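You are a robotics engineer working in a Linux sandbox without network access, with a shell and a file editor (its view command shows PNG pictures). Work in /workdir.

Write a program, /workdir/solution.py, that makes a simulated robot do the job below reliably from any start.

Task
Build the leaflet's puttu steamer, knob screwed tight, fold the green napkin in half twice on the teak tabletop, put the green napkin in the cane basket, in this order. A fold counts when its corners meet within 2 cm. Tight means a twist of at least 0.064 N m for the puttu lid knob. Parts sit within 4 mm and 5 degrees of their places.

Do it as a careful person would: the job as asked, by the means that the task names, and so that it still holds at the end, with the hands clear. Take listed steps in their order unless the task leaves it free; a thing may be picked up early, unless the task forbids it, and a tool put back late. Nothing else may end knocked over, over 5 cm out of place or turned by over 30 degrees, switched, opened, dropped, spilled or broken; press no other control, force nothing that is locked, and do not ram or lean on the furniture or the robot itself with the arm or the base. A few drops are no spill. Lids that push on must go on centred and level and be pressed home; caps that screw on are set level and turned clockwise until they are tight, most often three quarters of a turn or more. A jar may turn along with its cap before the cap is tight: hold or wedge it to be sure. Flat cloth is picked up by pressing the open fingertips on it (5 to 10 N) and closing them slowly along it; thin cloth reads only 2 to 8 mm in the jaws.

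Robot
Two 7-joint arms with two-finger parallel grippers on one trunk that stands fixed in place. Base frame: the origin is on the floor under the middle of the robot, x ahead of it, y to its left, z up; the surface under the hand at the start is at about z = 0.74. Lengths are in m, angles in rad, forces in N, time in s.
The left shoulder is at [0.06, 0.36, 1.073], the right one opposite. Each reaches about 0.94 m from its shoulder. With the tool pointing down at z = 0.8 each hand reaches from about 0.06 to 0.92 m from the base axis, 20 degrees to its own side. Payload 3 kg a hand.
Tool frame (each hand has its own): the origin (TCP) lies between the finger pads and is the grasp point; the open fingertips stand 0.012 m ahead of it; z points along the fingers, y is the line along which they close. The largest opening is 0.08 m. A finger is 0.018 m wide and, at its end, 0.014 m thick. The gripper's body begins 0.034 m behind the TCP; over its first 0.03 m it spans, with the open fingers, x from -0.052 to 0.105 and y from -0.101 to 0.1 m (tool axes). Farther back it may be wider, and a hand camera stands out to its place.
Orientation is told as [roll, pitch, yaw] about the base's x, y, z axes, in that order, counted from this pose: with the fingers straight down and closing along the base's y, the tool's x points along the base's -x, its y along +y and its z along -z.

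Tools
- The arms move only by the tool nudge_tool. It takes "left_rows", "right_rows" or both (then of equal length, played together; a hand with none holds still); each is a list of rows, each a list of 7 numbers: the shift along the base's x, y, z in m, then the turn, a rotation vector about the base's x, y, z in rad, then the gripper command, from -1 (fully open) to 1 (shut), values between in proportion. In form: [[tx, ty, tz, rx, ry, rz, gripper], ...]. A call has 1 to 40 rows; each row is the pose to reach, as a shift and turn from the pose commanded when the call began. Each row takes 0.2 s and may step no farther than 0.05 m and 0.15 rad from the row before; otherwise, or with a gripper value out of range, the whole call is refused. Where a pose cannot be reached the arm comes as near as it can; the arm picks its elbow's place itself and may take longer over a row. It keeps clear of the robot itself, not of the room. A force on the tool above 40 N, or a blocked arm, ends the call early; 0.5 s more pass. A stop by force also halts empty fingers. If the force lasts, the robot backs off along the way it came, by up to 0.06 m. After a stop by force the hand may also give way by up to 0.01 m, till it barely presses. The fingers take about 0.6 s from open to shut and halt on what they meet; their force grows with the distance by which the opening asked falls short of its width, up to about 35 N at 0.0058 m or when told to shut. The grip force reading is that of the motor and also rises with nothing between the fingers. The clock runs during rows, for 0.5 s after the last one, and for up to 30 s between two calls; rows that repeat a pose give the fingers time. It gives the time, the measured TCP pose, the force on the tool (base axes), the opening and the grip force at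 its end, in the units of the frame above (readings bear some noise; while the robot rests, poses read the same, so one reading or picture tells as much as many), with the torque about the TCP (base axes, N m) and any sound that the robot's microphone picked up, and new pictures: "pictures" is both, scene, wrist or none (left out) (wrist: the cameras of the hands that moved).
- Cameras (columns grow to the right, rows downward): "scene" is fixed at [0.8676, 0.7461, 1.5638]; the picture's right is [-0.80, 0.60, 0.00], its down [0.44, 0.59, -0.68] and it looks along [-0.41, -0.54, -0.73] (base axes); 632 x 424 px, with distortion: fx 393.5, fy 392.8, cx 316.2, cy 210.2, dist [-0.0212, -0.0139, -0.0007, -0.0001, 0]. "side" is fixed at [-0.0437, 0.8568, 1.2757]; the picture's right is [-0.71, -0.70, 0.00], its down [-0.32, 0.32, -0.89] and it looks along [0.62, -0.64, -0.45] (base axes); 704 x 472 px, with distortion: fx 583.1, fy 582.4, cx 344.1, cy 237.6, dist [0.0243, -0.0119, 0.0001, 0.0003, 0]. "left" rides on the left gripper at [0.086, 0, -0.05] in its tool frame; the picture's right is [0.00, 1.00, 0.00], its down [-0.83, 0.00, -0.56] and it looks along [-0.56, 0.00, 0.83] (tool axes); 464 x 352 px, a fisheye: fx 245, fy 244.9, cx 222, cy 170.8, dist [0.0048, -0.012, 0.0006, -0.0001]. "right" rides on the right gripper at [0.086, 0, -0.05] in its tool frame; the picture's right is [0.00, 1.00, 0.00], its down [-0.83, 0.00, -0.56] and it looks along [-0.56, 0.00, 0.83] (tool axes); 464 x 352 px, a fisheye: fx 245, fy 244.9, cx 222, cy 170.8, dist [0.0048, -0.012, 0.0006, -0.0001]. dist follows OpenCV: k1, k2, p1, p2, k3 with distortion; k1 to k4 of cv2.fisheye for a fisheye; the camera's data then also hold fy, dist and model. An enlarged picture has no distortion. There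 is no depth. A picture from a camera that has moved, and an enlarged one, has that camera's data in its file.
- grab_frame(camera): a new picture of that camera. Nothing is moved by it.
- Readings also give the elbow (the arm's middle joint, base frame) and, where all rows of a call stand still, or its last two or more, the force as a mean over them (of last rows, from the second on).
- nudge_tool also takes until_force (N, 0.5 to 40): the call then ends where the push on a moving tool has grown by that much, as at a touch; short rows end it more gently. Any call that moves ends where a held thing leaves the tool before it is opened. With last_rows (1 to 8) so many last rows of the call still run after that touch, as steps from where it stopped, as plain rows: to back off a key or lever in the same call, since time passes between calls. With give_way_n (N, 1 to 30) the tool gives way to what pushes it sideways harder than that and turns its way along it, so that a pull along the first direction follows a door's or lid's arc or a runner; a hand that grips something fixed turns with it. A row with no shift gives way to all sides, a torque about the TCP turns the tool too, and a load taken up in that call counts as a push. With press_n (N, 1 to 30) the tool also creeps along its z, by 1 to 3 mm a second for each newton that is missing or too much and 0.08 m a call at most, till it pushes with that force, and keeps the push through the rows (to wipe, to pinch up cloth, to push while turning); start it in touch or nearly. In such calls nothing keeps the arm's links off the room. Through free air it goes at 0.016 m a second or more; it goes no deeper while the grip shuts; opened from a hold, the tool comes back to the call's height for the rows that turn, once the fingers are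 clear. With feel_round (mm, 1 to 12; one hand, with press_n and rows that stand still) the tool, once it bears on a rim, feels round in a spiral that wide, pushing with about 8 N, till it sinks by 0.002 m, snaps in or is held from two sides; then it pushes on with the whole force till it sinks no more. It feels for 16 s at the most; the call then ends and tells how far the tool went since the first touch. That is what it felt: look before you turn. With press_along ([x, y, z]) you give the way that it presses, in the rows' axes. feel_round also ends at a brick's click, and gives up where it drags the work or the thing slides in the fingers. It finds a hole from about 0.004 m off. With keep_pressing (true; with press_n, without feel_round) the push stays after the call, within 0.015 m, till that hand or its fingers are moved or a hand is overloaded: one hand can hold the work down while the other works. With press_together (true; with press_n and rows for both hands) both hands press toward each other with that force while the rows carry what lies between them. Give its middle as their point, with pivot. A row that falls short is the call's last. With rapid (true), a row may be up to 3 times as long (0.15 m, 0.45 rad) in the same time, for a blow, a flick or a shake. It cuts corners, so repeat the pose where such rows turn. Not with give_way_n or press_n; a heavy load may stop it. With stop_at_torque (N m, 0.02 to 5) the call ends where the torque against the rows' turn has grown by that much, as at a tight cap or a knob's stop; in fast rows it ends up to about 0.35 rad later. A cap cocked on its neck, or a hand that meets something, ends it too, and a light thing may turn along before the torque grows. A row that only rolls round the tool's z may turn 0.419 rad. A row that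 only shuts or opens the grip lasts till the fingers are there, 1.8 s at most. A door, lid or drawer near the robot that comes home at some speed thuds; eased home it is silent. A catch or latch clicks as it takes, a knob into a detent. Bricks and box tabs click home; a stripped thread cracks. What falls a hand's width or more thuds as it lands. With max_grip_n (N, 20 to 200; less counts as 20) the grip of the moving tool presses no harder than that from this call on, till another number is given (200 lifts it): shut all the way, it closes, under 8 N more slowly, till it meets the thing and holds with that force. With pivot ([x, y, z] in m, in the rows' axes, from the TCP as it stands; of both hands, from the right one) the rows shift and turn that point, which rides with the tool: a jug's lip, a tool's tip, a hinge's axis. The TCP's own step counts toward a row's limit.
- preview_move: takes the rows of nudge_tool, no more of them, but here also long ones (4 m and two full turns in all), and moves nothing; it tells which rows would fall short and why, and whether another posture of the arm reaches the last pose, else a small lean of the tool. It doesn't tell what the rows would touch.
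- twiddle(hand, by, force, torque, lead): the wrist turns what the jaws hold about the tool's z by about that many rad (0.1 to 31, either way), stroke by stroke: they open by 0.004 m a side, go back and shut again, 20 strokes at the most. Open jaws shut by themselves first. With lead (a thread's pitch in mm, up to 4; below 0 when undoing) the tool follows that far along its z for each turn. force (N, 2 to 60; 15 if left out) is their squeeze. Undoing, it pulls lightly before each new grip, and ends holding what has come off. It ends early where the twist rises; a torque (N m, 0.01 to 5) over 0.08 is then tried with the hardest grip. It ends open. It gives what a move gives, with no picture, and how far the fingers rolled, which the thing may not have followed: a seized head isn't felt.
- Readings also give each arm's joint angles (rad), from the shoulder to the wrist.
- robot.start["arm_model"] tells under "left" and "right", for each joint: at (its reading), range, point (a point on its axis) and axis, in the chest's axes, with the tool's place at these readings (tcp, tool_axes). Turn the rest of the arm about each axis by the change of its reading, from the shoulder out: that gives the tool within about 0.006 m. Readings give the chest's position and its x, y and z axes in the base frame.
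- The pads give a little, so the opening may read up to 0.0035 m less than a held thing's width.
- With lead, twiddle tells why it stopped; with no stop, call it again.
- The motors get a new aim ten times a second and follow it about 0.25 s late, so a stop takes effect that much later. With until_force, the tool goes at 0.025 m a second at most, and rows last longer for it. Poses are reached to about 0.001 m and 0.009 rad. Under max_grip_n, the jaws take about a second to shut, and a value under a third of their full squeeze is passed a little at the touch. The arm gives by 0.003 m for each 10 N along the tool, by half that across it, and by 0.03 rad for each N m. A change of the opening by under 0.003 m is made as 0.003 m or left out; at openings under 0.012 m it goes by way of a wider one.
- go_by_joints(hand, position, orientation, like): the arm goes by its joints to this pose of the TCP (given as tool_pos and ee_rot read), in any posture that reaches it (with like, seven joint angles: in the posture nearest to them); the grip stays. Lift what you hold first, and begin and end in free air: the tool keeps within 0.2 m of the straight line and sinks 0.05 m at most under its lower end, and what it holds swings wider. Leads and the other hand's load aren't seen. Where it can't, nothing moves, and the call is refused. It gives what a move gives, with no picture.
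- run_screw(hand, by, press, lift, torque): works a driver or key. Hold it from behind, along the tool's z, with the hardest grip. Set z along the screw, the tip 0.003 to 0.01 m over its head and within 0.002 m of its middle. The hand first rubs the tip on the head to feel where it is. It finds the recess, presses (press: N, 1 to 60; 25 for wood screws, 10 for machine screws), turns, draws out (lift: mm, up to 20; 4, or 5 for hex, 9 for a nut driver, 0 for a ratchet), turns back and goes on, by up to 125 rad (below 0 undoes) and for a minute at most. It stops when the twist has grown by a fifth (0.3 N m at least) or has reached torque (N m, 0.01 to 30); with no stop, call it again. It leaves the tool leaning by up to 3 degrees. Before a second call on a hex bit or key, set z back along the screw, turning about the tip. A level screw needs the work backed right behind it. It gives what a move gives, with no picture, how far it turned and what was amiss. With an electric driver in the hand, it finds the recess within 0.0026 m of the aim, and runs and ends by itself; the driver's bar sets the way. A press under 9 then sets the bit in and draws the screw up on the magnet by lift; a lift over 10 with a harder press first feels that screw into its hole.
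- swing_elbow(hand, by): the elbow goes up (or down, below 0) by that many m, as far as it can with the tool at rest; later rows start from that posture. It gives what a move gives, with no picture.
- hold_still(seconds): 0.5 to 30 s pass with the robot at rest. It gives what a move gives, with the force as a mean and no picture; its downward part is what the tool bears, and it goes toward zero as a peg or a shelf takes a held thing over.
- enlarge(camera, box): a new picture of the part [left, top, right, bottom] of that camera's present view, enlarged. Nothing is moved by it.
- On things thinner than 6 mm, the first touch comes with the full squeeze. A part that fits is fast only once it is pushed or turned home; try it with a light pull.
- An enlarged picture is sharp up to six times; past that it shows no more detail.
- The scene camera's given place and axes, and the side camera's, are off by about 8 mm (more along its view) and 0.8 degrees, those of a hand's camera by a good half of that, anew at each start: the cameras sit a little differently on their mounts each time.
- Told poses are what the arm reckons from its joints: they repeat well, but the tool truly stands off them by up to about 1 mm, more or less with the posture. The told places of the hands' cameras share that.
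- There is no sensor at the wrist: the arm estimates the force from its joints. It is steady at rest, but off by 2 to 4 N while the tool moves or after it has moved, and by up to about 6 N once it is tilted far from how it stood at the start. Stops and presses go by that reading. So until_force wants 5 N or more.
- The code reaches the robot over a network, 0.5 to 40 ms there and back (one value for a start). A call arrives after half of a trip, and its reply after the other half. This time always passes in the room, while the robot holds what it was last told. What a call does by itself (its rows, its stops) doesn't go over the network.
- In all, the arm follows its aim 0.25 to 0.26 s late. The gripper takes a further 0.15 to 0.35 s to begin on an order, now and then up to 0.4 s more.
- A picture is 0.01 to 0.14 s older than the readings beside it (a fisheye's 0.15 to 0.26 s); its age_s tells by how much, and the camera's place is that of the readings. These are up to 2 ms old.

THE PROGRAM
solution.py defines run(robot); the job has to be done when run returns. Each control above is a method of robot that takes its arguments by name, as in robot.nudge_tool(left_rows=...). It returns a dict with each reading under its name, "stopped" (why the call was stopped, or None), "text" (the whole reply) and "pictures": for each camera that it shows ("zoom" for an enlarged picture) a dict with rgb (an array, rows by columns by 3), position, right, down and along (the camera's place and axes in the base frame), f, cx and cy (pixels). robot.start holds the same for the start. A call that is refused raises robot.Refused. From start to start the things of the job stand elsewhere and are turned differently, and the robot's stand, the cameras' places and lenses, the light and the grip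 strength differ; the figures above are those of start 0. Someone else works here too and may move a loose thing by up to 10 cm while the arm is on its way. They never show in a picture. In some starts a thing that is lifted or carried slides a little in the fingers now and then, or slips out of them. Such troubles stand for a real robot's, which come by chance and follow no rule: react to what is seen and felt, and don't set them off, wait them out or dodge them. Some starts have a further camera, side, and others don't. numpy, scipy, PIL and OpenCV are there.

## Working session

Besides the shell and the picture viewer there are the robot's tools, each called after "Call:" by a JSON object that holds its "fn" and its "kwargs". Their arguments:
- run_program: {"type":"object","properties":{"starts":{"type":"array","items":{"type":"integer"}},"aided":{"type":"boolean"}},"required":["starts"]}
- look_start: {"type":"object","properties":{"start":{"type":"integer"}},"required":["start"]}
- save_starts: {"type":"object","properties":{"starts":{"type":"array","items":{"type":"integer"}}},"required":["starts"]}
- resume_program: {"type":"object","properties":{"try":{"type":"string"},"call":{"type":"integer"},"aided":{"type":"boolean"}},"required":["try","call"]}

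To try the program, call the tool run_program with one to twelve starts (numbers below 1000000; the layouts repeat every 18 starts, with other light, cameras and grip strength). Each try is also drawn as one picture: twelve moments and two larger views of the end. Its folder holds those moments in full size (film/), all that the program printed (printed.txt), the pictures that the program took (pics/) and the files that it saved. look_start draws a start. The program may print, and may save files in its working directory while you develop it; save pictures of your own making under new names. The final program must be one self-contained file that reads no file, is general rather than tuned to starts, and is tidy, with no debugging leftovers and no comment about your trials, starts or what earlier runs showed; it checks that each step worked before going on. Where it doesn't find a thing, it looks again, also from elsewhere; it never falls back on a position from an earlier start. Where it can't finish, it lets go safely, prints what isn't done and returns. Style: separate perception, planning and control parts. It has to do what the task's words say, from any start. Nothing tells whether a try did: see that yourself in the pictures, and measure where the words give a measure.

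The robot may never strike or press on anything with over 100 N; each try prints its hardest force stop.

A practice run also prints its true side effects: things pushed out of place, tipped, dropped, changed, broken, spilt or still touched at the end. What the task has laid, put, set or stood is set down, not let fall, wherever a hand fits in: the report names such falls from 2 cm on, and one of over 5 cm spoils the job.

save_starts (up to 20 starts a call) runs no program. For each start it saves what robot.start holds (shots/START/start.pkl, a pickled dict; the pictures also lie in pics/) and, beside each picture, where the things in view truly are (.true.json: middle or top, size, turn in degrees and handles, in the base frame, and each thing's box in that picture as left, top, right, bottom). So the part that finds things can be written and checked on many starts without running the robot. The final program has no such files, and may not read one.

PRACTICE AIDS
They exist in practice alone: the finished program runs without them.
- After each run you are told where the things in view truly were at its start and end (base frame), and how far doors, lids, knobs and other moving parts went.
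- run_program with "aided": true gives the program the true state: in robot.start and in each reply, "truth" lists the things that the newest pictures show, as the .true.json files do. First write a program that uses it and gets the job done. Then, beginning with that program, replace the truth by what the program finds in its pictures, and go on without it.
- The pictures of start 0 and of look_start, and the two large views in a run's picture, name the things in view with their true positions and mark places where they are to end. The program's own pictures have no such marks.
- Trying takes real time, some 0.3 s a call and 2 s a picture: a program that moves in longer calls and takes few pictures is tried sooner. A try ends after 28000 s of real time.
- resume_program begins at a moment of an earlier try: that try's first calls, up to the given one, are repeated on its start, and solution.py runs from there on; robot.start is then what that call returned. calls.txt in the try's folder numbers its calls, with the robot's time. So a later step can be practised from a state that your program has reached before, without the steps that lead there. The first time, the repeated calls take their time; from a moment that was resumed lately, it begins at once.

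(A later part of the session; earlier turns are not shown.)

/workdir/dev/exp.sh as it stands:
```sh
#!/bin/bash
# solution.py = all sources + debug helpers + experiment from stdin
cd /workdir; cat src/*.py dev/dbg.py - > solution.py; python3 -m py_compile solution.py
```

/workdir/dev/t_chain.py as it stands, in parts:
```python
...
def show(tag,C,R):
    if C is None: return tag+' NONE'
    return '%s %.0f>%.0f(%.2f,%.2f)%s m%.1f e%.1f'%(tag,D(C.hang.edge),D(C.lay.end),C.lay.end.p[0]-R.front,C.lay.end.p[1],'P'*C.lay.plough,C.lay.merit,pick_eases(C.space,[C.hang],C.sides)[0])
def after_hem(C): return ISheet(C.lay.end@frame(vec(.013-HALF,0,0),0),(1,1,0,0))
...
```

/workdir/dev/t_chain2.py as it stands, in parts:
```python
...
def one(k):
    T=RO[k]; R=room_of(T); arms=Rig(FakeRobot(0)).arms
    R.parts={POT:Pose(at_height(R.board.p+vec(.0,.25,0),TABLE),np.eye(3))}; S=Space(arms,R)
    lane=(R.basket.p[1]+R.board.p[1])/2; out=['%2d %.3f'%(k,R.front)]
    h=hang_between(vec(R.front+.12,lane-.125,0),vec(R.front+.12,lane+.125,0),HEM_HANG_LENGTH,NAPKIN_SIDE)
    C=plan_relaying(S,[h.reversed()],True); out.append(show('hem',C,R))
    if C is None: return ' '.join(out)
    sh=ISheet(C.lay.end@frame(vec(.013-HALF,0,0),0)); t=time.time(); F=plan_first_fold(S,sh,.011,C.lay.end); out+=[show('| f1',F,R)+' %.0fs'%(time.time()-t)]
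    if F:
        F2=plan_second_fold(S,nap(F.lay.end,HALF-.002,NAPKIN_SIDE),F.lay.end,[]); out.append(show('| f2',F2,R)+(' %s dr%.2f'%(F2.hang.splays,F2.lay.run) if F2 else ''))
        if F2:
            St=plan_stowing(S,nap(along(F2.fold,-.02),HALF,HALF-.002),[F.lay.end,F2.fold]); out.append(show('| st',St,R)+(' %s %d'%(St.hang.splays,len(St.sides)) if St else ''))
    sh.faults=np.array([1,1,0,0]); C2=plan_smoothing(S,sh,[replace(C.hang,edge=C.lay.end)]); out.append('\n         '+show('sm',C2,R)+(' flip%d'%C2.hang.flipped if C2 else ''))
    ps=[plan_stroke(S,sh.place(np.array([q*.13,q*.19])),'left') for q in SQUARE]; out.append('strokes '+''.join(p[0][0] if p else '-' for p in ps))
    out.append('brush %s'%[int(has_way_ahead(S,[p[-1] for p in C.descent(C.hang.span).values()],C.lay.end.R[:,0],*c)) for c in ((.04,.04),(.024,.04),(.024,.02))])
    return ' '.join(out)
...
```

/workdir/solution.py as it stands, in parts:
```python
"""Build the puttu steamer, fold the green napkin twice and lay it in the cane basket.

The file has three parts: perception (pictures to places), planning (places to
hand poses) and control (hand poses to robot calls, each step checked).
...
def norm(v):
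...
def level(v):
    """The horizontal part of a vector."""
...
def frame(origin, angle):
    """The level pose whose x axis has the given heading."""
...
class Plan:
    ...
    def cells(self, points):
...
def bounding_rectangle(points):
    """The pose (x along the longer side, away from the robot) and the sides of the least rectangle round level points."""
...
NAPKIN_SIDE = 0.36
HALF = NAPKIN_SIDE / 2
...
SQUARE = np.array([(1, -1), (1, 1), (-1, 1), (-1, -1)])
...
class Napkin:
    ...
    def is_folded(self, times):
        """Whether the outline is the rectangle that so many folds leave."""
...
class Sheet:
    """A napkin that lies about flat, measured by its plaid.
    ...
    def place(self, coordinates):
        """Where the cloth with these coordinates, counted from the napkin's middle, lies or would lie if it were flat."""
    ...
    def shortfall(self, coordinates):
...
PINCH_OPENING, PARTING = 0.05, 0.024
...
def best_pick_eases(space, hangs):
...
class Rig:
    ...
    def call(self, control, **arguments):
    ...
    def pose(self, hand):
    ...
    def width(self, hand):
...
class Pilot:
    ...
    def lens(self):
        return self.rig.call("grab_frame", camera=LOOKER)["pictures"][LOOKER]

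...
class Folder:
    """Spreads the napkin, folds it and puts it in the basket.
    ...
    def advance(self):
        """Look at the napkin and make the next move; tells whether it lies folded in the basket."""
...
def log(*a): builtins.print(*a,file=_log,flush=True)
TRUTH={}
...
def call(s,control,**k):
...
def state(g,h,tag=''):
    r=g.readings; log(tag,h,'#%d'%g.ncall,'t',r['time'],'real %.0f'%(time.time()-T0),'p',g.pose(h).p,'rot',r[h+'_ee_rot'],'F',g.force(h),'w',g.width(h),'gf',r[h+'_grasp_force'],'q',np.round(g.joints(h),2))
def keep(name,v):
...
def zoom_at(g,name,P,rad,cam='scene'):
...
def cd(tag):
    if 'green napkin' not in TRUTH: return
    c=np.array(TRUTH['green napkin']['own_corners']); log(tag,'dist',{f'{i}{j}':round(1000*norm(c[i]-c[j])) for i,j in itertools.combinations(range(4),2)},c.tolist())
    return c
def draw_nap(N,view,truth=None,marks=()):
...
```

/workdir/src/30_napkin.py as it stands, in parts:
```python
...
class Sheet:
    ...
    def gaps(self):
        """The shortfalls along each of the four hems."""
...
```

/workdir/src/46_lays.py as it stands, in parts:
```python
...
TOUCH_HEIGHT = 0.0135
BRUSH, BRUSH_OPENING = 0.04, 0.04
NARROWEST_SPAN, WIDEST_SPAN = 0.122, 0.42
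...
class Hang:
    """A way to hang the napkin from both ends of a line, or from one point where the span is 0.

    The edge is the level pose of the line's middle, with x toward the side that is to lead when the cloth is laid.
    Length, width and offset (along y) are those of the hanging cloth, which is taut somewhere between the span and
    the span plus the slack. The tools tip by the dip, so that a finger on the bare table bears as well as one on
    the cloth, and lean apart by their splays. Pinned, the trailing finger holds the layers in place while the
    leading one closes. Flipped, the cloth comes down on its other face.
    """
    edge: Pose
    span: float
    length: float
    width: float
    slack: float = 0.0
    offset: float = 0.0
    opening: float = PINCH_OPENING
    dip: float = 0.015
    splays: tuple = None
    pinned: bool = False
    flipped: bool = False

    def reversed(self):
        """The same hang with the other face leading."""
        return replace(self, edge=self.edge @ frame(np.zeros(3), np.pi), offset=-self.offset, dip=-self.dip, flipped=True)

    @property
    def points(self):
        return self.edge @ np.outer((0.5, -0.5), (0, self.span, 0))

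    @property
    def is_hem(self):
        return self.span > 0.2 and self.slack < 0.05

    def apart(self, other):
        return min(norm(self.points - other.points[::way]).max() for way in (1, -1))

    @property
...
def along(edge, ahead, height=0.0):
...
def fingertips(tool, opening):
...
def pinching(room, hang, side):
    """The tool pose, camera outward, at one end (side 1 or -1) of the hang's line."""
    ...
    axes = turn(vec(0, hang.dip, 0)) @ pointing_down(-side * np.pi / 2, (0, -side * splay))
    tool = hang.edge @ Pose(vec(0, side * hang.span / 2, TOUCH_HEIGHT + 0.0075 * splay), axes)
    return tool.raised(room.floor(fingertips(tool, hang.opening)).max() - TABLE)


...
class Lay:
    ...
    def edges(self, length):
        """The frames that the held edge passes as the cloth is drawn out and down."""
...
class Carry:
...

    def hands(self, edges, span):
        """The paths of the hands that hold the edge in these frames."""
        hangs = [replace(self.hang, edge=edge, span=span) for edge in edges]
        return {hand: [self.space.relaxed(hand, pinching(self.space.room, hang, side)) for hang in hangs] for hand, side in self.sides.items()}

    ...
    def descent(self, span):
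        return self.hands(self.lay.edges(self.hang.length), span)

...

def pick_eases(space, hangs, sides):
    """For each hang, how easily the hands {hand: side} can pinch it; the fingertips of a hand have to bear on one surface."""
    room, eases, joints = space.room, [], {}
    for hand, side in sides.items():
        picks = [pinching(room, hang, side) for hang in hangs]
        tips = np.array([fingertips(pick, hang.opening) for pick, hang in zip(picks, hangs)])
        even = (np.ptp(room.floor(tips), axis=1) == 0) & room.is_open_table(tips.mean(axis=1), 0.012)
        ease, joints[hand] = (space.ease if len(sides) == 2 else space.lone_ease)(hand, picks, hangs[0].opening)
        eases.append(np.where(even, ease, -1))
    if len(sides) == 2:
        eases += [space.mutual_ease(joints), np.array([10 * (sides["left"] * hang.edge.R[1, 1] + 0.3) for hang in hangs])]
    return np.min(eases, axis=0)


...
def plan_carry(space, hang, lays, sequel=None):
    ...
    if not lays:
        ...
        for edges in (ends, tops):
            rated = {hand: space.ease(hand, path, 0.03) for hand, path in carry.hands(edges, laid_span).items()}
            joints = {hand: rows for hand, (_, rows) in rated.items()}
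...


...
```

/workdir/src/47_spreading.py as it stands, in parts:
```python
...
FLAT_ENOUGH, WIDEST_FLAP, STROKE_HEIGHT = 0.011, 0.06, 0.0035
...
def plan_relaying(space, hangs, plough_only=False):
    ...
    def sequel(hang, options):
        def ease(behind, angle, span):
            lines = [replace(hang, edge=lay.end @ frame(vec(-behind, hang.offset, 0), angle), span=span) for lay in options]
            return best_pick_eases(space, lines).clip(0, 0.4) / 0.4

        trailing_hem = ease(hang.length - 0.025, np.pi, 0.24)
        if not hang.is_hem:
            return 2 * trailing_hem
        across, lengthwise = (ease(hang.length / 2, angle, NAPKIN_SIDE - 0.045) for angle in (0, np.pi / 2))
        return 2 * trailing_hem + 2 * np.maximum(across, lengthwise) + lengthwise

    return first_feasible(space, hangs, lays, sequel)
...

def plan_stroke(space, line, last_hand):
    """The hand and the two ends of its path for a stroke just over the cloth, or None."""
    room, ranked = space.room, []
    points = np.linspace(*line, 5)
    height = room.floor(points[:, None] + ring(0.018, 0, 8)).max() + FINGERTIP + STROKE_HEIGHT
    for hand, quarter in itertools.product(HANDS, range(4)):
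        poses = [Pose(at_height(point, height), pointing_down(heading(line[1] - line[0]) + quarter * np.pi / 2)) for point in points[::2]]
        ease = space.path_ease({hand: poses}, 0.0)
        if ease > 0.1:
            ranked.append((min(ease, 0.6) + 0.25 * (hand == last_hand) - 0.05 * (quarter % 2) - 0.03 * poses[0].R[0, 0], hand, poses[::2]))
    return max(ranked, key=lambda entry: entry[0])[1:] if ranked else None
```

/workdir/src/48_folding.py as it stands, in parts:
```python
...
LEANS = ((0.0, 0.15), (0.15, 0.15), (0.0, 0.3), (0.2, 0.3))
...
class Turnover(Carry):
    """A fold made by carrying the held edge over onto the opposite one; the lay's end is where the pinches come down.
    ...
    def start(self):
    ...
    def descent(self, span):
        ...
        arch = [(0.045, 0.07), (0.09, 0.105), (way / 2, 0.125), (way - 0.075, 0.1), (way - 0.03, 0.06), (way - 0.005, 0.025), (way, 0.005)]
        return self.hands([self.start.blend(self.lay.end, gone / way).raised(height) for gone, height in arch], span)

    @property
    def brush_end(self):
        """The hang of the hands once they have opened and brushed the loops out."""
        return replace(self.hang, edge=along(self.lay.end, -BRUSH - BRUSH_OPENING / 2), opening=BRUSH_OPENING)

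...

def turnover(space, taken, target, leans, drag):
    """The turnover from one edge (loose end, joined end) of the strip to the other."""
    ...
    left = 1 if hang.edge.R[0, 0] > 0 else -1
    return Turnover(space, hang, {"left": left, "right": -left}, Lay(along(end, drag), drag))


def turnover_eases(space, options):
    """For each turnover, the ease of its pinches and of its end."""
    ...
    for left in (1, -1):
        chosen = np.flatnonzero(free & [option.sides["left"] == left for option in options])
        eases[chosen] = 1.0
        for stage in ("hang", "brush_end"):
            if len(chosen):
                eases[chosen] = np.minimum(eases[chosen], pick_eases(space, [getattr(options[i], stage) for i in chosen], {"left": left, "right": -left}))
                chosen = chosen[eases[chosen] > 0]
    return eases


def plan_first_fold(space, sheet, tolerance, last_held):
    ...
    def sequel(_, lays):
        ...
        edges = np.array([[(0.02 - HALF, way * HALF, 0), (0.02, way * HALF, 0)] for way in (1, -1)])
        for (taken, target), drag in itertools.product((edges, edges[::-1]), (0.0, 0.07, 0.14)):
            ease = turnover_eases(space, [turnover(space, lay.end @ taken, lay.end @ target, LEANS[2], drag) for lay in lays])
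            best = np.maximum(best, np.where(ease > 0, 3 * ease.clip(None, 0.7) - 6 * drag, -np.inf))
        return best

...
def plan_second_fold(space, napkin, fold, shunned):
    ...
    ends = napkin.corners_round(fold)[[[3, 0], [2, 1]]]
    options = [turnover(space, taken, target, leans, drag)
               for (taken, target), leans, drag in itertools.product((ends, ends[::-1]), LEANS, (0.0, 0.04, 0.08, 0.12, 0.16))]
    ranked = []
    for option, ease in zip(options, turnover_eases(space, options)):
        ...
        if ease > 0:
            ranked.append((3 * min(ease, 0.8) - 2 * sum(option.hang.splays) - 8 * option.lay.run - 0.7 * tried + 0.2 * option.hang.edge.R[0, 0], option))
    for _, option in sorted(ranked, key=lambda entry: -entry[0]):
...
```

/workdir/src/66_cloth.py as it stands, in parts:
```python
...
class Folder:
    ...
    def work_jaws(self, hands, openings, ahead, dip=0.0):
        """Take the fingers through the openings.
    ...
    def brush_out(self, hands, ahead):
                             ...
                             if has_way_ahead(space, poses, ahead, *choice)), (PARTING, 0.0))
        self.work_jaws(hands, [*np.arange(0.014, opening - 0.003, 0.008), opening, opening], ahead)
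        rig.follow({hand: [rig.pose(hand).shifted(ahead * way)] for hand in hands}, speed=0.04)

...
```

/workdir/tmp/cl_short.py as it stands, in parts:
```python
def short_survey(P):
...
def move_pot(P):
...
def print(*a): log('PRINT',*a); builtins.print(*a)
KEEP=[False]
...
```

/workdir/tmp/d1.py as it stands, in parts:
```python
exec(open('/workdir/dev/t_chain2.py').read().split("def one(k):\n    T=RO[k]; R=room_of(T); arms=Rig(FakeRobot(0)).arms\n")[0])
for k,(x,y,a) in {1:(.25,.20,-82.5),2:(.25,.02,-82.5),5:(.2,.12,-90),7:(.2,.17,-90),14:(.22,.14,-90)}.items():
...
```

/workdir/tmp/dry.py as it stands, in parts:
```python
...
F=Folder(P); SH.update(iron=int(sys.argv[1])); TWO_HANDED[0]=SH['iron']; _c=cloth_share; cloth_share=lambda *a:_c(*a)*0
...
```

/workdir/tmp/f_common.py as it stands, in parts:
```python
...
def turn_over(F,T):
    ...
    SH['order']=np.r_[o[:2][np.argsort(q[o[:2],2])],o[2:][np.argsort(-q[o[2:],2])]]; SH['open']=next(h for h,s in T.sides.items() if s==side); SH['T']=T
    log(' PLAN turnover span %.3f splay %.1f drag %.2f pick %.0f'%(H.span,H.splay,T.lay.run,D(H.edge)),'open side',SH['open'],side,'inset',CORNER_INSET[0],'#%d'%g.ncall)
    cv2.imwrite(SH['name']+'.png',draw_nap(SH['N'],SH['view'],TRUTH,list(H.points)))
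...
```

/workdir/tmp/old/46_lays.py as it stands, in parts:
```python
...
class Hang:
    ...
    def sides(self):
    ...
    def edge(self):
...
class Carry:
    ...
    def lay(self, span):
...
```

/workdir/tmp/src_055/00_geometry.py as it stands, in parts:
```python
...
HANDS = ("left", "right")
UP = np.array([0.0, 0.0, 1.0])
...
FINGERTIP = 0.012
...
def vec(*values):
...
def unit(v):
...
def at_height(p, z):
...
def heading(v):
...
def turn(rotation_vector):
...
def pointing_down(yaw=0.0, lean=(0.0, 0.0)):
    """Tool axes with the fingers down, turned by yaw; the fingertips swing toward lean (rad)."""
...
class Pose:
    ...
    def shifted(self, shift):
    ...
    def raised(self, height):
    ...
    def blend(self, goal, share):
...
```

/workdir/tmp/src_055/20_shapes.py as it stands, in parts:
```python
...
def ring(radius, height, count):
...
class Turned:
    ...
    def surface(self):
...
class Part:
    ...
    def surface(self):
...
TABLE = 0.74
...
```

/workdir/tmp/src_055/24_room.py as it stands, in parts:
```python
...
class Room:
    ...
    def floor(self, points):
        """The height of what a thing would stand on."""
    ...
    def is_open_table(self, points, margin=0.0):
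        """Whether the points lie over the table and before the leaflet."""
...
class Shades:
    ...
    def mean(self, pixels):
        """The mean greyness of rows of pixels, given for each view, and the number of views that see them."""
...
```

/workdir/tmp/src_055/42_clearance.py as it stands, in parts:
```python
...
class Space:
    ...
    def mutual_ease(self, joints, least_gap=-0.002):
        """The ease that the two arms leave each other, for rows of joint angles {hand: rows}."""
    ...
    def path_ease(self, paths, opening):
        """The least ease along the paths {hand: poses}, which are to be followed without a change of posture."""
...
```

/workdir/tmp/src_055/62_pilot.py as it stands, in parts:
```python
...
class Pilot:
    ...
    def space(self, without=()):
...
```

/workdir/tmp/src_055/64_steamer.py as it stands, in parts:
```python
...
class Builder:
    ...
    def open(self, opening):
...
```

```bash
cd /workdir; python3 - <<'EOF'
import re
def sub(f,a,b,n=1):
    s=open(f).read(); assert s.count(a)>=1,(f,a); open(f,'w').write(s.replace(a,b) if n==0 else s.replace(a,b,n))
f='src/46_lays.py'
sub(f,"BRUSH, BRUSH_OPENING = 0.04, 0.04","BRUSH, BRUSH_OPENING, RAKE = 0.04, 0.04, 0.25")
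sub(f,"""    the cloth, and lean apart by their splays. Pinned,""","""    the cloth, tip further by the rake as they come down, and lean apart by their splays. Pinned,""")
sub(f,"    dip: float = 0.015\n","    dip: float = 0.015\n    rake: float = 0.0\n")
sub(f,"dip=-self.dip, flipped=True)","dip=-self.dip, rake=-RAKE, flipped=True)")
sub(f,"Pose(vec(0, side * hang.span / 2, TOUCH_HEIGHT + 0.0075 * splay), axes)","Pose(vec(FINGERTIP * hang.dip, side * hang.span / 2, TOUCH_HEIGHT + 0.0075 * splay + 0.011 * abs(hang.dip)), axes)")
sub(f,'''    def hands(self, edges, span):
        """The paths of the hands that hold the edge in these frames."""
        hangs = [replace(self.hang, edge=edge, span=span) for edge in edges]
''','''    def hands(self, edges, span, rake=0.0):
        """The paths of the hands that hold the edge in these frames."""
        hangs = [replace(self.hang, edge=edge, span=span, dip=self.hang.dip + np.interp(edge.p[2] - TABLE, (0.03, 0.13), (rake, 0))) for edge in edges]
''')
sub(f,"return self.hands(self.lay.edges(self.hang.length), span)","return self.hands(self.lay.edges(self.hang.length), span, self.hang.rake)")
sub(f,"carry.hands(edges, laid_span).items()","carry.hands(edges, laid_span, hang.rake).items()")
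f='src/48_folding.py'
sub(f,'''        return self.hands([self.start.blend(self.lay.end, gone / way).raised(height) for gone, height in arch], span)
''','''        edges = [self.start.blend(self.lay.end, gone / way).raised(height) for gone, height in arch]
        rising, falling = self.hands(edges[:2], span), self.hands(edges[2:], span, self.hang.rake)
        return {hand: rising[hand] + falling[hand] for hand in self.sides}
''')
sub(f,"-BRUSH - BRUSH_OPENING / 2), opening=BRUSH_OPENING)","-BRUSH - BRUSH_OPENING / 2), opening=BRUSH_OPENING, dip=self.hang.dip + self.hang.rake)")
sub(f,"def turnover(space, taken, target, leans, drag):","def turnover(space, taken, target, leans, rake, drag):")
sub(f,"return Turnover(space, hang, {","return Turnover(space, replace(hang, rake=rake), {")
sub(f,'''        chosen = np.flatnonzero(free & [option.sides["left"] == left for option in options])
        eases[chosen] = 1.0
        for stage in ("hang", "brush_end"):
            if len(chosen):
                eases[chosen] = np.minimum(eases[chosen], pick_eases(space, [getattr(options[i], stage) for i in chosen], {"left": left, "right": -left}))
                chosen = chosen[eases[chosen] > 0]
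    return eases
''','''        chosen = np.flatnonzero(free & [left * option.hang.edge.R[0, 0] > 0.8 for option in options])
        eases[chosen] = 1.0
        for stage, rate in (("hang", pick_eases), ("brush_end", pick_eases), ("drawn_back", hold_eases)):
            if len(chosen):
                eases[chosen] = np.minimum(eases[chosen], rate(space, [getattr(options[i], stage) for i in chosen], {"left": left, "right": -left}))
                chosen = chosen[eases[chosen] > 0]
    return eases
''')
sub(f,'''    @property
    def brush_end(self):''','''    @property
    def drawn_back(self):
        return replace(self.hang, edge=along(self.start, -0.012, 0.03), opening=0.0)

    @property
    def brush_end(self):''')
sub(f,'''        for (taken, target), drag in itertools.product((edges, edges[::-1]), (0.0, 0.07, 0.14)):
            ease = turnover_eases(space, [turnover(space, lay.end @ taken, lay.end @ target, LEANS[2], drag) for lay in lays])
''','''        for (taken, target), drag in itertools.product((edges, edges[::-1]), (0.0, 0.04, 0.08, 0.12)):
            ease = turnover_eases(space, [turnover(space, lay.end @ taken, lay.end @ target, LEANS[2], RAKE, drag) for lay in lays])
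''')
sub(f,'''    options = [turnover(space, taken, target, leans, drag)
               for (taken, target), leans, drag in itertools.product((ends, ends[::-1]), LEANS, (0.0, 0.04, 0.08, 0.12, 0.16))]
''','''    options = [turnover(space, *edges, *way) for edges in (ends, ends[::-1]) for way in itertools.product(LEANS, (0.0, RAKE), np.arange(0, 0.17, 0.02))]
''')
sub(f,"- 8 * option.lay.run - 0.7 * tried","- option.hang.rake - 8 * option.lay.run - 0.7 * tried")
f='src/46_lays.py'
sub(f,'''def pick_eases(space, hangs, sides):
    """For each hang, how easily the hands {hand: side} can pinch it; the fingertips of a hand have to bear on one surface."""
    room, eases, joints = space.room, [], {}
    for hand, side in sides.items():
        picks = [pinching(room, hang, side) for hang in hangs]
        tips = np.array([fingertips(pick, hang.opening) for pick, hang in zip(picks, hangs)])
        even = (np.ptp(room.floor(tips), axis=1) == 0) & room.is_open_table(tips.mean(axis=1), 0.012)
        ease, joints[hand] = (space.ease if len(sides) == 2 else space.lone_ease)(hand, picks, hangs[0].opening)
        eases.append(np.where(even, ease, -1))
    if len(sides) == 2:
        eases += [space.mutual_ease(joints), np.array([10 * (sides["left"] * hang.edge.R[1, 1] + 0.3) for hang in hangs])]
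    return np.min(eases, axis=0)
''','''def hold_eases(space, hangs, sides):
    """For each hang, how easily the hands {hand: side} can be at the ends of its line."""
    eases, joints = [], {}
    for hand, side in sides.items():
        poses = [pinching(space.room, hang, side) for hang in hangs]
        ease, joints[hand] = (space.ease if len(sides) == 2 else space.lone_ease)(hand, poses, hangs[0].opening)
        eases.append(ease)
    if len(sides) == 2:
        eases += [space.mutual_ease(joints), np.array([10 * (sides["left"] * hang.edge.R[1, 1] + 0.3) for hang in hangs])]
    return np.min(eases, axis=0)


def pick_eases(space, hangs, sides):
    """As hold_eases, but the fingertips of each hand have to bear on one surface."""
    tips = np.array([[fingertips(pinching(space.room, hang, side), hang.opening) for side in sides.values()] for hang in hangs])
    even = (np.ptp(space.room.floor(tips), axis=2) == 0) & space.room.is_open_table(tips.mean(axis=2), 0.012)
    return np.where(even.all(axis=1), hold_eases(space, hangs, sides), -1)
''')
f='src/47_spreading.py'
s=open(f).read(); i=s.index("def plan_stroke(")
s=s[:i]+'''def plan_stroke(space, line, last_hand):
    """The hand and the two ends of its path for a stroke just over the cloth, or None."""
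    ahead, ranked = unit(line[1] - line[0]), []
    height = space.room.floor(np.linspace(*line, 5)[:, None] + ring(0.018, 0, 8)).max() + STROKE_HEIGHT
    for hand, yaw, rake in itertools.product(HANDS, np.arange(8) * np.pi / 4, (0.0, RAKE)):
        tool = Pose(np.zeros(3), turn(rake * np.cross(ahead, UP)) @ pointing_down(heading(ahead) + yaw))
        tips = tool @ np.array(list(itertools.product((-0.009, 0.009), (-0.014, 0.014), (FINGERTIP,))))
        poses = [tool.shifted(at_height(point, height - tips[:, 2].min())) for point in np.linspace(*line, 3)]
        ease = space.path_ease({hand: poses}, 0.0)
        if ease > 0.1:
            ranked.append((min(ease, 0.6) + 0.25 * (hand == last_hand) - 0.1 * abs(np.sin(2 * yaw)) - 0.2 * rake - 0.03 * tool.R[0, 0], hand, poses[::2]))
    return max(ranked, key=lambda entry: entry[0])[1:] if ranked else None


'''
open(f,'w').write(s)
f='src/66_cloth.py'
sub(f,'''        self.work_jaws(hands, [*np.arange(0.014, opening - 0.003, 0.008), opening, opening], ahead)
        rig.follow''','''        slope = poses[0].R[:, 1] * np.sign(poses[0].R[:, 1] @ ahead)
        self.work_jaws(hands, [*np.arange(0.014, opening - 0.003, 0.008), opening, opening], slope)
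        rig.follow''')
sub('dev/t_chain2.py',"' %s dr%.2f'%(F2.hang.splays,F2.lay.run)","' %s rk%.2f dr%.2f'%(F2.hang.splays,F2.hang.rake,F2.lay.run)")
EOF
grep -n "def pointing_down" -A6 src/00_geometry.py; time python3 dev/t_chain2.py
```

```text
92:def pointing_down(yaw=0.0, lean=(0.0, 0.0)):
93-    """Tool axes with the fingers down, turned by yaw; the fingertips swing toward lean (rad)."""
94-    return turn(vec(lean[1], -lean[0], 0.0)) @ turn(UP * yaw) @ FINGERS_DOWN
95-
96-
97-@dataclass(frozen=True)
98-class Pose:
 0 0.295 hem 0>-8(0.43,0.01)P m0.6 e0.8 | f1 -98>-105(0.24,-0.02) m-0.0 e1.0 4s | f2 -15>-15(0.12,0.08) m0.0 e0.7 (0.0, 0.15) rk0.00 dr0.00 | st 165>173(0.13,-0.31) m0.5 e1.0 (0.3, 0.2) 2 
         sm -8>-8(0.43,0.01)P m0.6 e0.9 flip1 strokes r-ll brush [0, 0, 0]
 1 0.345 hem 0>0(0.40,0.20)P m1.0 e0.9 | f1 -180>82(0.23,0.30) m-0.0 e0.9 10s | f2 172>172(0.33,0.22) m0.0 e1.0 (0.15, 0.0) rk0.25 dr0.04 | st -8>-77(0.17,-0.23) m0.5 e1.0 (0.0, 0.3) 2 
         sm 0>0(0.40,0.20)P m1.0 e1.0 flip1 strokes llll brush [1, 1, 1]
 2 0.345 hem 0>0(0.42,0.12)P m0.2 e0.9 | f1 90>90(0.22,0.16) m-0.0 e1.0 7s | f2 0>0(0.09,0.10) m0.0 e0.7 (0.0, 0.15) rk0.00 dr0.02 | st -180>169(0.15,-0.24) m0.6 e0.0 (0.15, 0.15) 2 
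         sm 0>0(0.42,0.12)P m0.2 e0.9 flip1 strokes rlll brush [0, 0, 0]
 3 0.295 hem 0>0(0.46,0.07)P m1.0 e0.9 | f1 -90>75(0.24,0.17) m-0.0 e1.0 3s | f2 -15>-15(0.10,0.14) m0.0 e0.9 (0.0, 0.15) rk0.00 dr0.02 | st -150>-129(0.18,-0.35) m0.9 e1.0 None 1 
         sm 0>0(0.46,0.07)P m1.0 e0.9 flip1 strokes rlll brush [1, 1, 1]
 4 0.245 hem 0>0(0.39,0.09)P m1.0 e0.9 | f1 -90>-105(0.26,0.02) m-0.0 e1.0 4s | f2 -15>-15(0.13,0.11) m0.0 e0.8 (0.0, 0.15) rk0.00 dr0.00 | st 165>103(0.17,-0.21) m0.5 e1.0 (0.15, 0.0) 2 
         sm 0>0(0.39,0.09)P m0.3 e0.3 flip1 strokes l-rl brush [0, 0, 0]
 5 0.395 hem 0>0(0.36,0.22)P m-0.4 e0.9 | f1 NONE 7s 
         sm 0>0(0.36,0.22)P m-0.4 e1.0 flip1 strokes l-ll brush [0, 0, 0]
 6 0.295 hem 0>0(0.37,0.04)P m-0.1 e0.8 | f1 -90>-105(0.24,-0.02) m-0.0 e1.0 4s | f2 -15>-15(0.12,0.08) m0.0 e0.7 (0.0, 0.15) rk0.00 dr0.00 | st 165>-176(0.13,-0.31) m0.5 e1.0 (0.3, 0.2) 2 
         sm 0>0(0.37,0.04)P m-0.1 e0.9 flip1 strokes l-ll brush [0, 0, 1]
 7 0.345 hem 0>0(0.37,0.25)P m-0.1 e0.8 | f1 -180>90(0.25,0.31) m-0.0 e0.9 10s | f2 180>-180(0.32,0.25) m0.0 e1.0 (0.15, 0.0) rk0.25 dr0.08 | st -45>-35(0.25,-0.13) m0.9 e1.0 None 1 
         sm 0>0(0.37,0.25)P m-0.1 e0.9 flip1 strokes llll brush [0, 0, 1]
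 8 0.345 hem 0>0(0.43,0.15)P m0.7 e0.8 | f1 90>82(0.23,0.29) m-0.0 e0.7 7s | f2 172>173(0.33,0.22) m0.0 e1.0 (0.15, 0.0) rk0.25 dr0.04 | st -8>4(0.23,-0.16) m0.6 e1.0 (0.0, 0.3) 2 
         sm 0>0(0.43,0.15)P m0.7 e0.8 flip1 strokes rlll brush [0, 0, 1]
 9 0.345 hem 0>7(0.40,0.14)P m0.9 e0.8 | f1 -82>-83(0.26,0.14) m-0.0 e1.0 3s | f2 -172>-172(0.32,0.21) m0.0 e1.0 (0.15, 0.0) rk0.25 dr0.08 | st 7>2(0.25,-0.23) m0.5 e0.8 (0.0, 0.3) 2 
         sm 8>7(0.40,0.14)P m0.9 e0.8 flip1 strokes rlll brush [0, 0, 0]
10 0.295 hem 0>0(0.39,0.23)P m1.0 e0.8 | f1 -90>-98(0.21,0.17) m-0.0 e1.0 3s | f2 -8>-8(0.09,0.25) m0.0 e1.0 (0.0, 0.15) rk0.25 dr0.02 | st 172>172(0.09,-0.14) m0.5 e1.0 (0.3, 0.2) 2 
         sm 0>0(0.37,0.23)P m1.0 e0.2 flip1 strokes l-ll brush [0, 0, 1]
11 0.345 hem 0>7(0.37,0.25)P m-0.2 e0.8 | f1 -83>-90(0.21,0.13) m-0.0 e1.0 4s | f2 180>180(0.35,0.19) m0.0 e1.0 (0.15, 0.0) rk0.25 dr0.00 | st 0>1(0.27,-0.13) m0.6 e0.1 (0.0, 0.3) 2 
         sm 8>7(0.37,0.25)P m-0.2 e0.6 flip1 strokes llll brush [0, 0, 0]
12 0.245 hem 0>0(0.43,0.05)P m1.0 e1.0 | f1 -90>-105(0.27,0.03) m-0.0 e1.0 4s | f2 -15>-15(0.15,0.13) m0.0 e0.8 (0.0, 0.15) rk0.00 dr0.00 | st 165>180(0.13,-0.34) m0.5 e1.0 (0.3, 0.2) 2 
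         sm 0>0(0.43,0.05)P m1.0 e1.0 flip1 strokes llll brush [0, 0, 1]
13 0.295 hem 0>-15(0.40,0.06)P m0.4 e0.8 | f1 -105>-120(0.26,0.01) m-0.0 e1.0 4s | f2 150>150(0.40,0.00) m0.0 e1.0 (0.15, 0.0) rk0.00 dr0.02 | st 15>122(0.13,-0.14) m0.9 e1.0 None 1 
         sm -15>-15(0.38,0.06)P m0.1 e1.0 flip1 strokes llll brush [1, 1, 1]
14 0.345 hem 0>0(0.37,0.21)P m1.0 e0.9 | f1 -90>-83(0.26,0.14) m-0.0 e1.0 3s | f2 -172>-172(0.32,0.21) m0.0 e1.0 (0.15, 0.0) rk0.25 dr0.08 | st 7>1(0.31,-0.16) m0.5 e0.9 (0.0, 0.3) 2 
         sm 0>7(0.39,0.24)P m0.9 e0.9 flip1 strokes llll brush [0, 0, 1]
15 0.245 hem 0>7(0.43,0.25)P m0.2 e0.6 | f1 -83>-90(0.22,0.15) m-0.0 e1.0 4s | f2 0>-0(0.17,0.21) m0.0 e1.0 (0.0, 0.3) rk0.00 dr0.10 | st 180>122(0.16,-0.11) m0.6 e1.0 (0.15, 0.0) 2 
         sm -82>-15(0.40,0.20)P m-0.1 e0.8 flip0 strokes llrl brush [0, 0, 0]
16 0.295 hem 0>0(0.39,0.10)P m1.0 e1.0 | f1 -90>-105(0.23,0.03) m-0.0 e1.0 4s | f2 -15>-15(0.10,0.13) m0.0 e0.8 (0.0, 0.15) rk0.00 dr0.00 | st 165>-177(0.15,-0.28) m0.5 e1.0 (0.3, 0.2) 2 
         sm 0>0(0.39,0.10)P m1.0 e0.7 flip1 strokes llll brush [0, 0, 1]
17 0.245 hem 0>0(0.40,0.13)P m1.0 e0.7 | f1 -90>-105(0.21,0.02) m-0.0 e1.0 4s | f2 -15>-15(0.11,0.11) m0.0 e0.8 (0.0, 0.15) rk0.00 dr0.02 | st 165>-179(0.11,-0.23) m0.5 e0.6 (0.3, 0.2) 2 
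         sm 0>0(0.43,0.13)P m1.0 e0.2 flip1 strokes llrl brush [1, 1, 1]
real	2m12.645s
user	4m8.212s
sys	0m1.355s
```

```bash
cd /workdir; python3 - <<'EOF'
def sub(f,a,b,n=1):
    s=open(f).read(); assert s.count(a)>=1,(f,a); open(f,'w').write(s.replace(a,b) if n==0 else s.replace(a,b,n))
f='src/47_spreading.py'
sub(f,'''        def ease(behind, angle, span):
            lines = [replace(hang, edge=lay.end @ frame(vec(-behind, hang.offset, 0), angle), span=span) for lay in options]
            return best_pick_eases(space, lines).clip(0, 0.4) / 0.4

        trailing_hem = ease(hang.length - 0.025, np.pi, 0.24)
        if not hang.is_hem:
            return 2 * trailing_hem
        across, lengthwise = (ease(hang.length / 2, angle, NAPKIN_SIDE - 0.045) for angle in (0, np.pi / 2))
        return 2 * trailing_hem + 2 * np.maximum(across, lengthwise) + lengthwise
''','''        def ease(ahead, aside, angle, **details):
            lines = [replace(hang, edge=lay.end @ frame(vec(ahead, aside, 0), angle), **details) for lay in options]
            return best_pick_eases(space, lines).clip(0, 0.4) / 0.4

        merits = 2 * ease(0.025 - hang.length, hang.offset, np.pi, span=0.24)
        if hang.flipped:
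            merits += sum(0.5 * ease(way, 0, 0, dip=hang.rake, opening=PARTING) for way in (0.035, 0.055))
        if hang.is_hem:
            across, lengthwise = (ease(-hang.length / 2, hang.offset, angle, span=NAPKIN_SIDE - 0.045) for angle in (0, np.pi / 2))
            merits += 2 * np.maximum(across, lengthwise) + lengthwise
        return merits
''')
EOF
cat > tmp/c_common.py <<'EOF'
SH={'n':0}
def corners(): return np.array(TRUTH['green napkin']['own_corners'])
def snap(g):
    g.call('grab_frame',camera='scene'); return corners()
mm=lambda x:np.round(1000*np.asarray(x)).astype(int).tolist()
def wrist(g,name,hands=HANDS,box=(110,90,340,350)):
    for h in hands: cv2.imwrite(name+h[0]+'.png',g.call('enlarge',camera=h,box=list(box))['pictures']['zoom']['rgb'][:,:,::-1])
def spread(c): return sorted(mm([norm(c[i]-c[j]) for i,j in itertools.combinations(range(4),2)]))
_look=Folder.look
def look(F):
    KEEP[0]=False; N=_look(F); SH['n']+=1; name=SH['name']='n%02d'%SH['n']; SH['N']=N; SH['view']=F.view; keep(name,F.view); extra=''
    c=corners() if 'green napkin' in TRUTH else None
    if N.is_folded(0) and c is not None:
        S=Sheet(N); ideal=S.place(SQUARE*HALF); k=[int(np.argmin(norm(c-p))) for p in ideal]
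        extra='sheet '+' '.join('%d:s%.0f/d%.0f/z%.0f'%(k[i],1000*s,1000*norm(level(c[k[i]]-ideal[i])),1000*(c[k[i],2]-F.room.floor(c[k[i]]))-1) for i,s in sorted(enumerate(S.shortfall(SQUARE*HALF)),key=lambda e:k[e[0]]))+' hems %s'%mm(S.gaps[:,1:-1].max(axis=1))
    elif F.folds and c is not None: extra='d %s z %s'%(spread(c),mm(c[:,2]-.741))
    cv2.imwrite(name+'.png',draw_nap(N,F.view,TRUTH))
    if F.folds: zoom_at(F.rig,name+'_s',N.middle,.24 if len(F.folds)<2 else .14)
    log('LOOK',name,'%.2f'%N.share,'f%d'%len(F.folds),int(N.is_folded(len(F.folds))),mm(bounding_rectangle(N.outline)[1]),extra,'#%d'%F.rig.ncall,'t%.0f'%F.rig.readings['time'],'real %.0f'%(time.time()-T0)); return N
Folder.look=look
_co=Folder.carry_out
def carry_out(F,C):
    name=SH['name']; H=C.hang; im=draw_nap(SH['N'],SH['view'],TRUTH,list(H.points)); D=lambda q:np.degrees(heading(q.R[:,0]))
    kind='turn' if isinstance(C,Turnover) else 'stow' if H.pinned else 'fold' if H.length<.2 else 'one' if not H.span else 'thru' if H.slack>.041 else 'hem'
    kind+='P'*C.lay.plough+'F'*H.flipped
    log(' PLAN',kind,'span %.3f'%H.span,'%.0f>%.0f'%(D(H.edge),D(C.lay.end)),mm(C.lay.end.p[:2]-[F.room.front,0]),'run %.2f'%C.lay.run,'rake %.2f'%H.rake,H.splays or '',''.join(h[0] for h in C.sides))
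    cv2.putText(im,'%s %.0f>%.0f'%(kind,D(H.edge),D(C.lay.end)),(90,im.shape[0]-8),0,.8,(255,255,255),2); cv2.imwrite(name+'.png',im)
    _co(F,C)
Folder.carry_out=carry_out
_stroke=Folder.stroke
def stroke(F,lines):
    im=draw_nap(SH['N'],SH['view'],TRUTH); I=lambda p:tuple(np.round(SH['N'].plan.cells(np.array(p))).astype(int)); ok=[]
    for l in lines:
        s=plan_stroke(F.pilot.space(),l,'left'); ok.append(s[0][0] if s else '-'); cv2.arrowedLine(im,I(l[0]),I(l[1]),(255,255,0) if s else (0,0,255),1)
    cv2.imwrite(SH['name']+'.png',im); log(' STROKE',''.join(ok)); _stroke(F,lines)
Folder.stroke=stroke
_taut=Folder.draw_taut
def taut(s,c):
    r=_taut(s,c); log('  taut %.3f -> %.3f'%(c.hang.span,r)); return r
Folder.draw_taut=taut
_pinch=Folder.pinch
def pinch(s,c):
    try: _pinch(s,c)
    finally: log('  pinch',[s.rig.width(h) for h in c.sides],'z',[round(1000*float(s.rig.pose(h).p[2]-c.picks[h].p[2]),1) for h in c.sides],'#%d'%s.rig.ncall)
Folder.pinch=pinch
_brush=Folder.brush_out
def brush(s,hands,ahead):
    p=s.rig.pose(hands[0]).p; _brush(s,hands,ahead); log('  brush %.3f open %.3f'%((s.rig.pose(hands[0]).p-p)@ahead,s.rig.opening[hands[0]]))
Folder.brush_out=brush
_share=cloth_share
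def cloth_share(v,p):
    r=_share(v,p); log('  covered %.2f'%r); return r
EOF
cat > tmp/e_c4.py <<'EOF'
@guarded
def run(P):
    short_survey(P); move_pot(P); F=Folder(P)
    for i in range(24):
        if time.time()-T0>(1750 if not F.folds else 2200): break
        try:
            if F.advance(): log('STOWED',spread(corners())); return
        except StepFailed as e: print(e)
    F.look()
EOF
cat tmp/cl_short.py tmp/c_common.py tmp/e_c4.py | dev/exp.sh; cat tmp/dry.py | head -60; python3 -m pyflakes solution.py 2>&1 | head
```

```text
import os; os.makedirs('/workdir/tmp/dry',exist_ok=True); os.chdir('/workdir/tmp/dry')
exec(open('/workdir/solution.py').read()); exec(open('/workdir/dev/fake.py').read())
src=open('/workdir/dev/lib.py').read(); exec(src[src.index('def vload'):])
src=open('/workdir/dev/t_lays.py').read(); exec(src[src.index('def room_of'):src.index('src=open')])
files=iter(['046_start145/n0%d'%i for i in (1,2,3,4,5,6)])
P=Pilot(Fake(9)); P.rig.ncall=0
def see(F,points):
    F.view=v=vload('/workdir/runs/%s.vw'%next(files)); TRUTH.update(v.truth); vars(P.room).update(vars(room_of(TRUTH))); N=nap(v,P.room); P.room.napkin=N.outline[::10]
    P.look(P.room.napkin,.07,(.52,.46),(1.5,1.35,1.2)); return N
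Folder.see=see; P.room.napkin=np.ones((3,3)); find_basket=lambda v:P.room.basket
F=Folder(P); SH.update(iron=int(sys.argv[1])); TWO_HANDED[0]=SH['iron']; _c=cloth_share; cloth_share=lambda *a:_c(*a)*0
for i in range(5): print(F.advance())
python3.13: No module named pyflakes
```

```bash
cd /workdir; sed -i 's/F=Folder(P); SH.update(iron=int(sys.argv\[1\])); TWO_HANDED\[0\]=SH\[.iron.\];/F=Folder(P);/; s/^for i in range(5): print(F.advance())/for i in range(6):\n    try: print(F.advance())\n    except StepFailed as e: print(e)/' tmp/dry.py; time python3 tmp/dry.py 2>&1 | tail; cat tmp/dry/log.txt; cat runs/046_start145/log.txt | cut -c1-200 | grep -E "LOOK|PLAN"
```

```text
False
False
False
False
False
True
  #1 t=2.5 go_by_joints 
  #2 t=5.0 go_by_joints 
  #3 t=6.0 hold_still 
  #4 t=6.0 grab_frame 
  #5 t=6.0 enlarge 
LOOK n01 0.18 f0 0 [226, 162]  #5 t6 real 0
 PLAN thruP span 0.135 -42>-8 [416, 134] run 0.47 rake 0.00  lr
  #6 t=8.5 go_by_joints 
  #7 t=11.0 go_by_joints 
  #8 t=12.3 nudge_tool 
  #9 t=13.4 nudge_tool 
  #10 t=14.1 nudge_tool 
  #11 t=14.8 nudge_tool 
  #12 t=15.5 nudge_tool 
  #13 t=16.2 nudge_tool 
  #14 t=17.9 nudge_tool 
  pinch [0.002, 0.002] z [-7.1, -7.1] #14
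  #15 t=24.4 nudge_tool 
  #16 t=32.1 nudge_tool 
  taut 0.135 -> 0.405
  #17 t=38.8 nudge_tool 
  #18 t=39.5 nudge_tool 
  #19 t=40.2 nudge_tool 
  #20 t=40.9 nudge_tool 
  #21 t=41.6 nudge_tool 
  #22 t=43.3 nudge_tool 
  #23 t=44.4 nudge_tool 
  #24 t=45.5 nudge_tool 
PRINT False
  #25 t=48.0 go_by_joints 
  #26 t=50.5 go_by_joints 
  #27 t=51.5 hold_still 
  #28 t=51.5 enlarge 
LOOK n02 0.83 f0 1 [355, 342] sheet 0:s82/d153/z0 1:s4/d5/z0 2:s4/d0/z0 3:s29/d49/z0 hems [18, 44, 2, 6] #28 t52 real 3
 STROKE -lll
  #29 t=54.0 go_by_joints 
  #30 t=54.9 nudge_tool 
  #31 t=55.6 nudge_tool 
  #32 t=58.5 nudge_tool 
  #33 t=59.4 nudge_tool 
  #34 t=61.1 nudge_tool 
  #35 t=62.0 nudge_tool 
  #36 t=62.7 nudge_tool 
  #37 t=65.6 nudge_tool 
  #38 t=66.5 nudge_tool 
  #39 t=68.6 nudge_tool 
  #40 t=69.7 nudge_tool 
  #41 t=70.4 nudge_tool 
  #42 t=74.1 nudge_tool 
  #43 t=75.0 nudge_tool 
PRINT False
  #44 t=75.7 nudge_tool 
  #45 t=78.2 go_by_joints 
  #46 t=79.2 hold_still 
  #47 t=79.2 enlarge 
LOOK n03 0.95 f0 1 [357, 354] sheet 0:s5/d7/z4 1:s10/d9/z0 2:s10/d9/z0 3:s9/d8/z0 hems [2, 4, 2, 12] #47 t79 real 8
 PLAN fold span 0.320 92>82 [230, 295] run 0.27 rake 0.00  lr
  #48 t=81.7 go_by_joints 
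  #49 t=84.2 go_by_joints 
  #50 t=85.3 nudge_tool 
  #51 t=86.4 nudge_tool 
  #52 t=87.1 nudge_tool 
  #53 t=87.8 nudge_tool 
  #54 t=88.5 nudge_tool 
  #55 t=89.2 nudge_tool 
  #56 t=91.3 nudge_tool 
  pinch [0.002, 0.002] z [-7.1, -7.1] #56
  #57 t=95.0 nudge_tool 
  #58 t=98.7 nudge_tool 
  #59 t=99.4 nudge_tool 
  #60 t=100.1 nudge_tool 
  #61 t=100.8 nudge_tool 
  #62 t=101.5 nudge_tool 
  #63 t=103.2 nudge_tool 
  #64 t=104.3 nudge_tool 
  #65 t=105.4 nudge_tool 
PRINT False
  #66 t=107.9 go_by_joints 
  #67 t=110.4 go_by_joints 
  #68 t=111.4 hold_still 
  #69 t=111.4 enlarge 
  #70 t=111.4 enlarge 
LOOK n04 0.47 f1 1 [363, 171] d [8, 9, 350, 350, 355, 355] z [5, 3, 0, 2] #70 t111 real 12
 PLAN turn span 0.130 180>-179 [314, 206] run 0.06 rake 0.25 (0.15, 0.0) lr
  #71 t=113.9 go_by_joints 
  #72 t=116.4 go_by_joints 
  #73 t=117.7 nudge_tool 
  #74 t=118.8 nudge_tool 
  #75 t=119.5 nudge_tool 
  #76 t=120.2 nudge_tool 
  #77 t=120.9 nudge_tool 
  #78 t=121.6 nudge_tool 
  #79 t=123.9 nudge_tool 
  pinch [0.002, 0.002] z [-7.1, -7.1] #79
  #80 t=125.4 nudge_tool 
  #81 t=125.4 grab_frame 
  covered 1.00
  #82 t=125.4 grab_frame 
  covered 1.00
  #83 t=126.9 nudge_tool 
  #84 t=131.0 nudge_tool 
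  #85 t=132.5 nudge_tool 
  #86 t=134.0 nudge_tool 
  brush 0.059 open 0.040
  #87 t=135.1 nudge_tool 
  #88 t=136.2 nudge_tool 
PRINT False
  #89 t=138.7 go_by_joints 
  #90 t=141.2 go_by_joints 
  #91 t=142.2 hold_still 
  #92 t=142.2 enlarge 
  #93 t=142.2 enlarge 
LOOK n05 0.25 f2 1 [191, 189] d [17, 27, 34, 34, 36, 40] z [0, 2, 1, 0] #93 t142 real 14
  #94 t=144.7 go_by_joints 
  #95 t=145.7 hold_still 
  #96 t=145.7 enlarge 
 PLAN stow span 0.136 22>-77 [170, -226] run 0.21 rake 0.00 (0.0, 0.3) lr
  #97 t=148.2 go_by_joints 
  #98 t=150.7 go_by_joints 
  #99 t=152.0 nudge_tool 
  #100 t=153.1 nudge_tool 
  #101 t=153.8 nudge_tool 
  #102 t=154.5 nudge_tool 
  #103 t=155.2 nudge_tool 
  #104 t=155.9 nudge_tool 
  #105 t=158.2 nudge_tool 
  pinch [0.002, 0.002] z [-7.1, -7.1] #105
  #106 t=159.7 nudge_tool 
  #107 t=159.7 grab_frame 
  covered 0.64
  #108 t=159.7 grab_frame 
  covered 0.45
  #109 t=165.8 nudge_tool 
  #110 t=169.1 nudge_tool 
  #111 t=170.4 nudge_tool 
  #112 t=171.5 nudge_tool 
  #113 t=172.6 nudge_tool 
PRINT False
  #114 t=175.1 go_by_joints 
  #115 t=177.6 go_by_joints 
  #116 t=178.6 hold_still 
  #117 t=178.6 enlarge 
  #118 t=178.6 enlarge 
LOOK n06 0.24 f2 1 [187, 184] d [22, 26, 30, 33, 40, 47] z [5, 7, 5, 6] #118 t179 real 15
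  #119 t=179.3 nudge_tool 
  #120 t=180.3 hold_still 
  #121 t=180.3 enlarge 
PRINT True
LOOK n01 share 0.18 folds 0 0 d [67, 103, 110, 131, 223, 241] rect [0.226 0.162]  #29 t 51.8 real 70
 PLAN plough span 0.126 pick -28 end [0.4311 0.1127] ang -8 sweep 20 run 0.49 {'left': 1, 'right': -1}
LOOK n02 share 0.83 folds 0 1 d [188, 297, 307, 353, 356, 436] rect [0.355 0.342] sheet 0:s82/d153/z0 1:s3/d5/z0 2:s3/d0/z0 3:s24/d50/z0 #48 t 103.6 real 247
 PLAN hem span 0.254 pick 176 end [0.0825 0.1746] ang 180 sweep 4 run 0.43 {'left': -1, 'right': 1}
LOOK n03 share 0.95 folds 0 1 d [339, 342, 347, 353, 485, 492] rect [0.357 0.353] sheet 0:s5/d7/z4 1:s10/d9/z0 2:s10/d9/z0 3:s9/d8/z0 #67 t 144.2 real 356
 PLAN fold span 0.320 pick -89 end [0.235  0.1348] ang -90 sweep -1 run 0.27 {'left': 1, 'right': -1}
LOOK n04 share 0.47 folds 1 1 d [8, 9, 350, 350, 355, 355] rect [0.363 0.171]  #98 t 183.9 real 534
 PLAN fold span 0.135 pick -0 end [0.2487 0.1451] ang 22 sweep 23 run 0.27 {'left': 1, 'right': -1}
LOOK n05 share 0.25 folds 2 1 d [17, 27, 34, 34, 36, 40] rect [0.191 0.189]  #129 t 230.2 real 760
 PLAN stow span 0.140 pick 24 end [ 0.227 -0.152] ang 14 sweep -10 run 0.21 {'left': 1, 'right': -1}
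LOOK n06 share 0.24 folds 2 1 d [22, 26, 30, 33, 40, 47] rect [0.187 0.184]  #158 t 270.8 real 909
real	0m15.406s
user	0m15.386s
sys	0m0.288s
```

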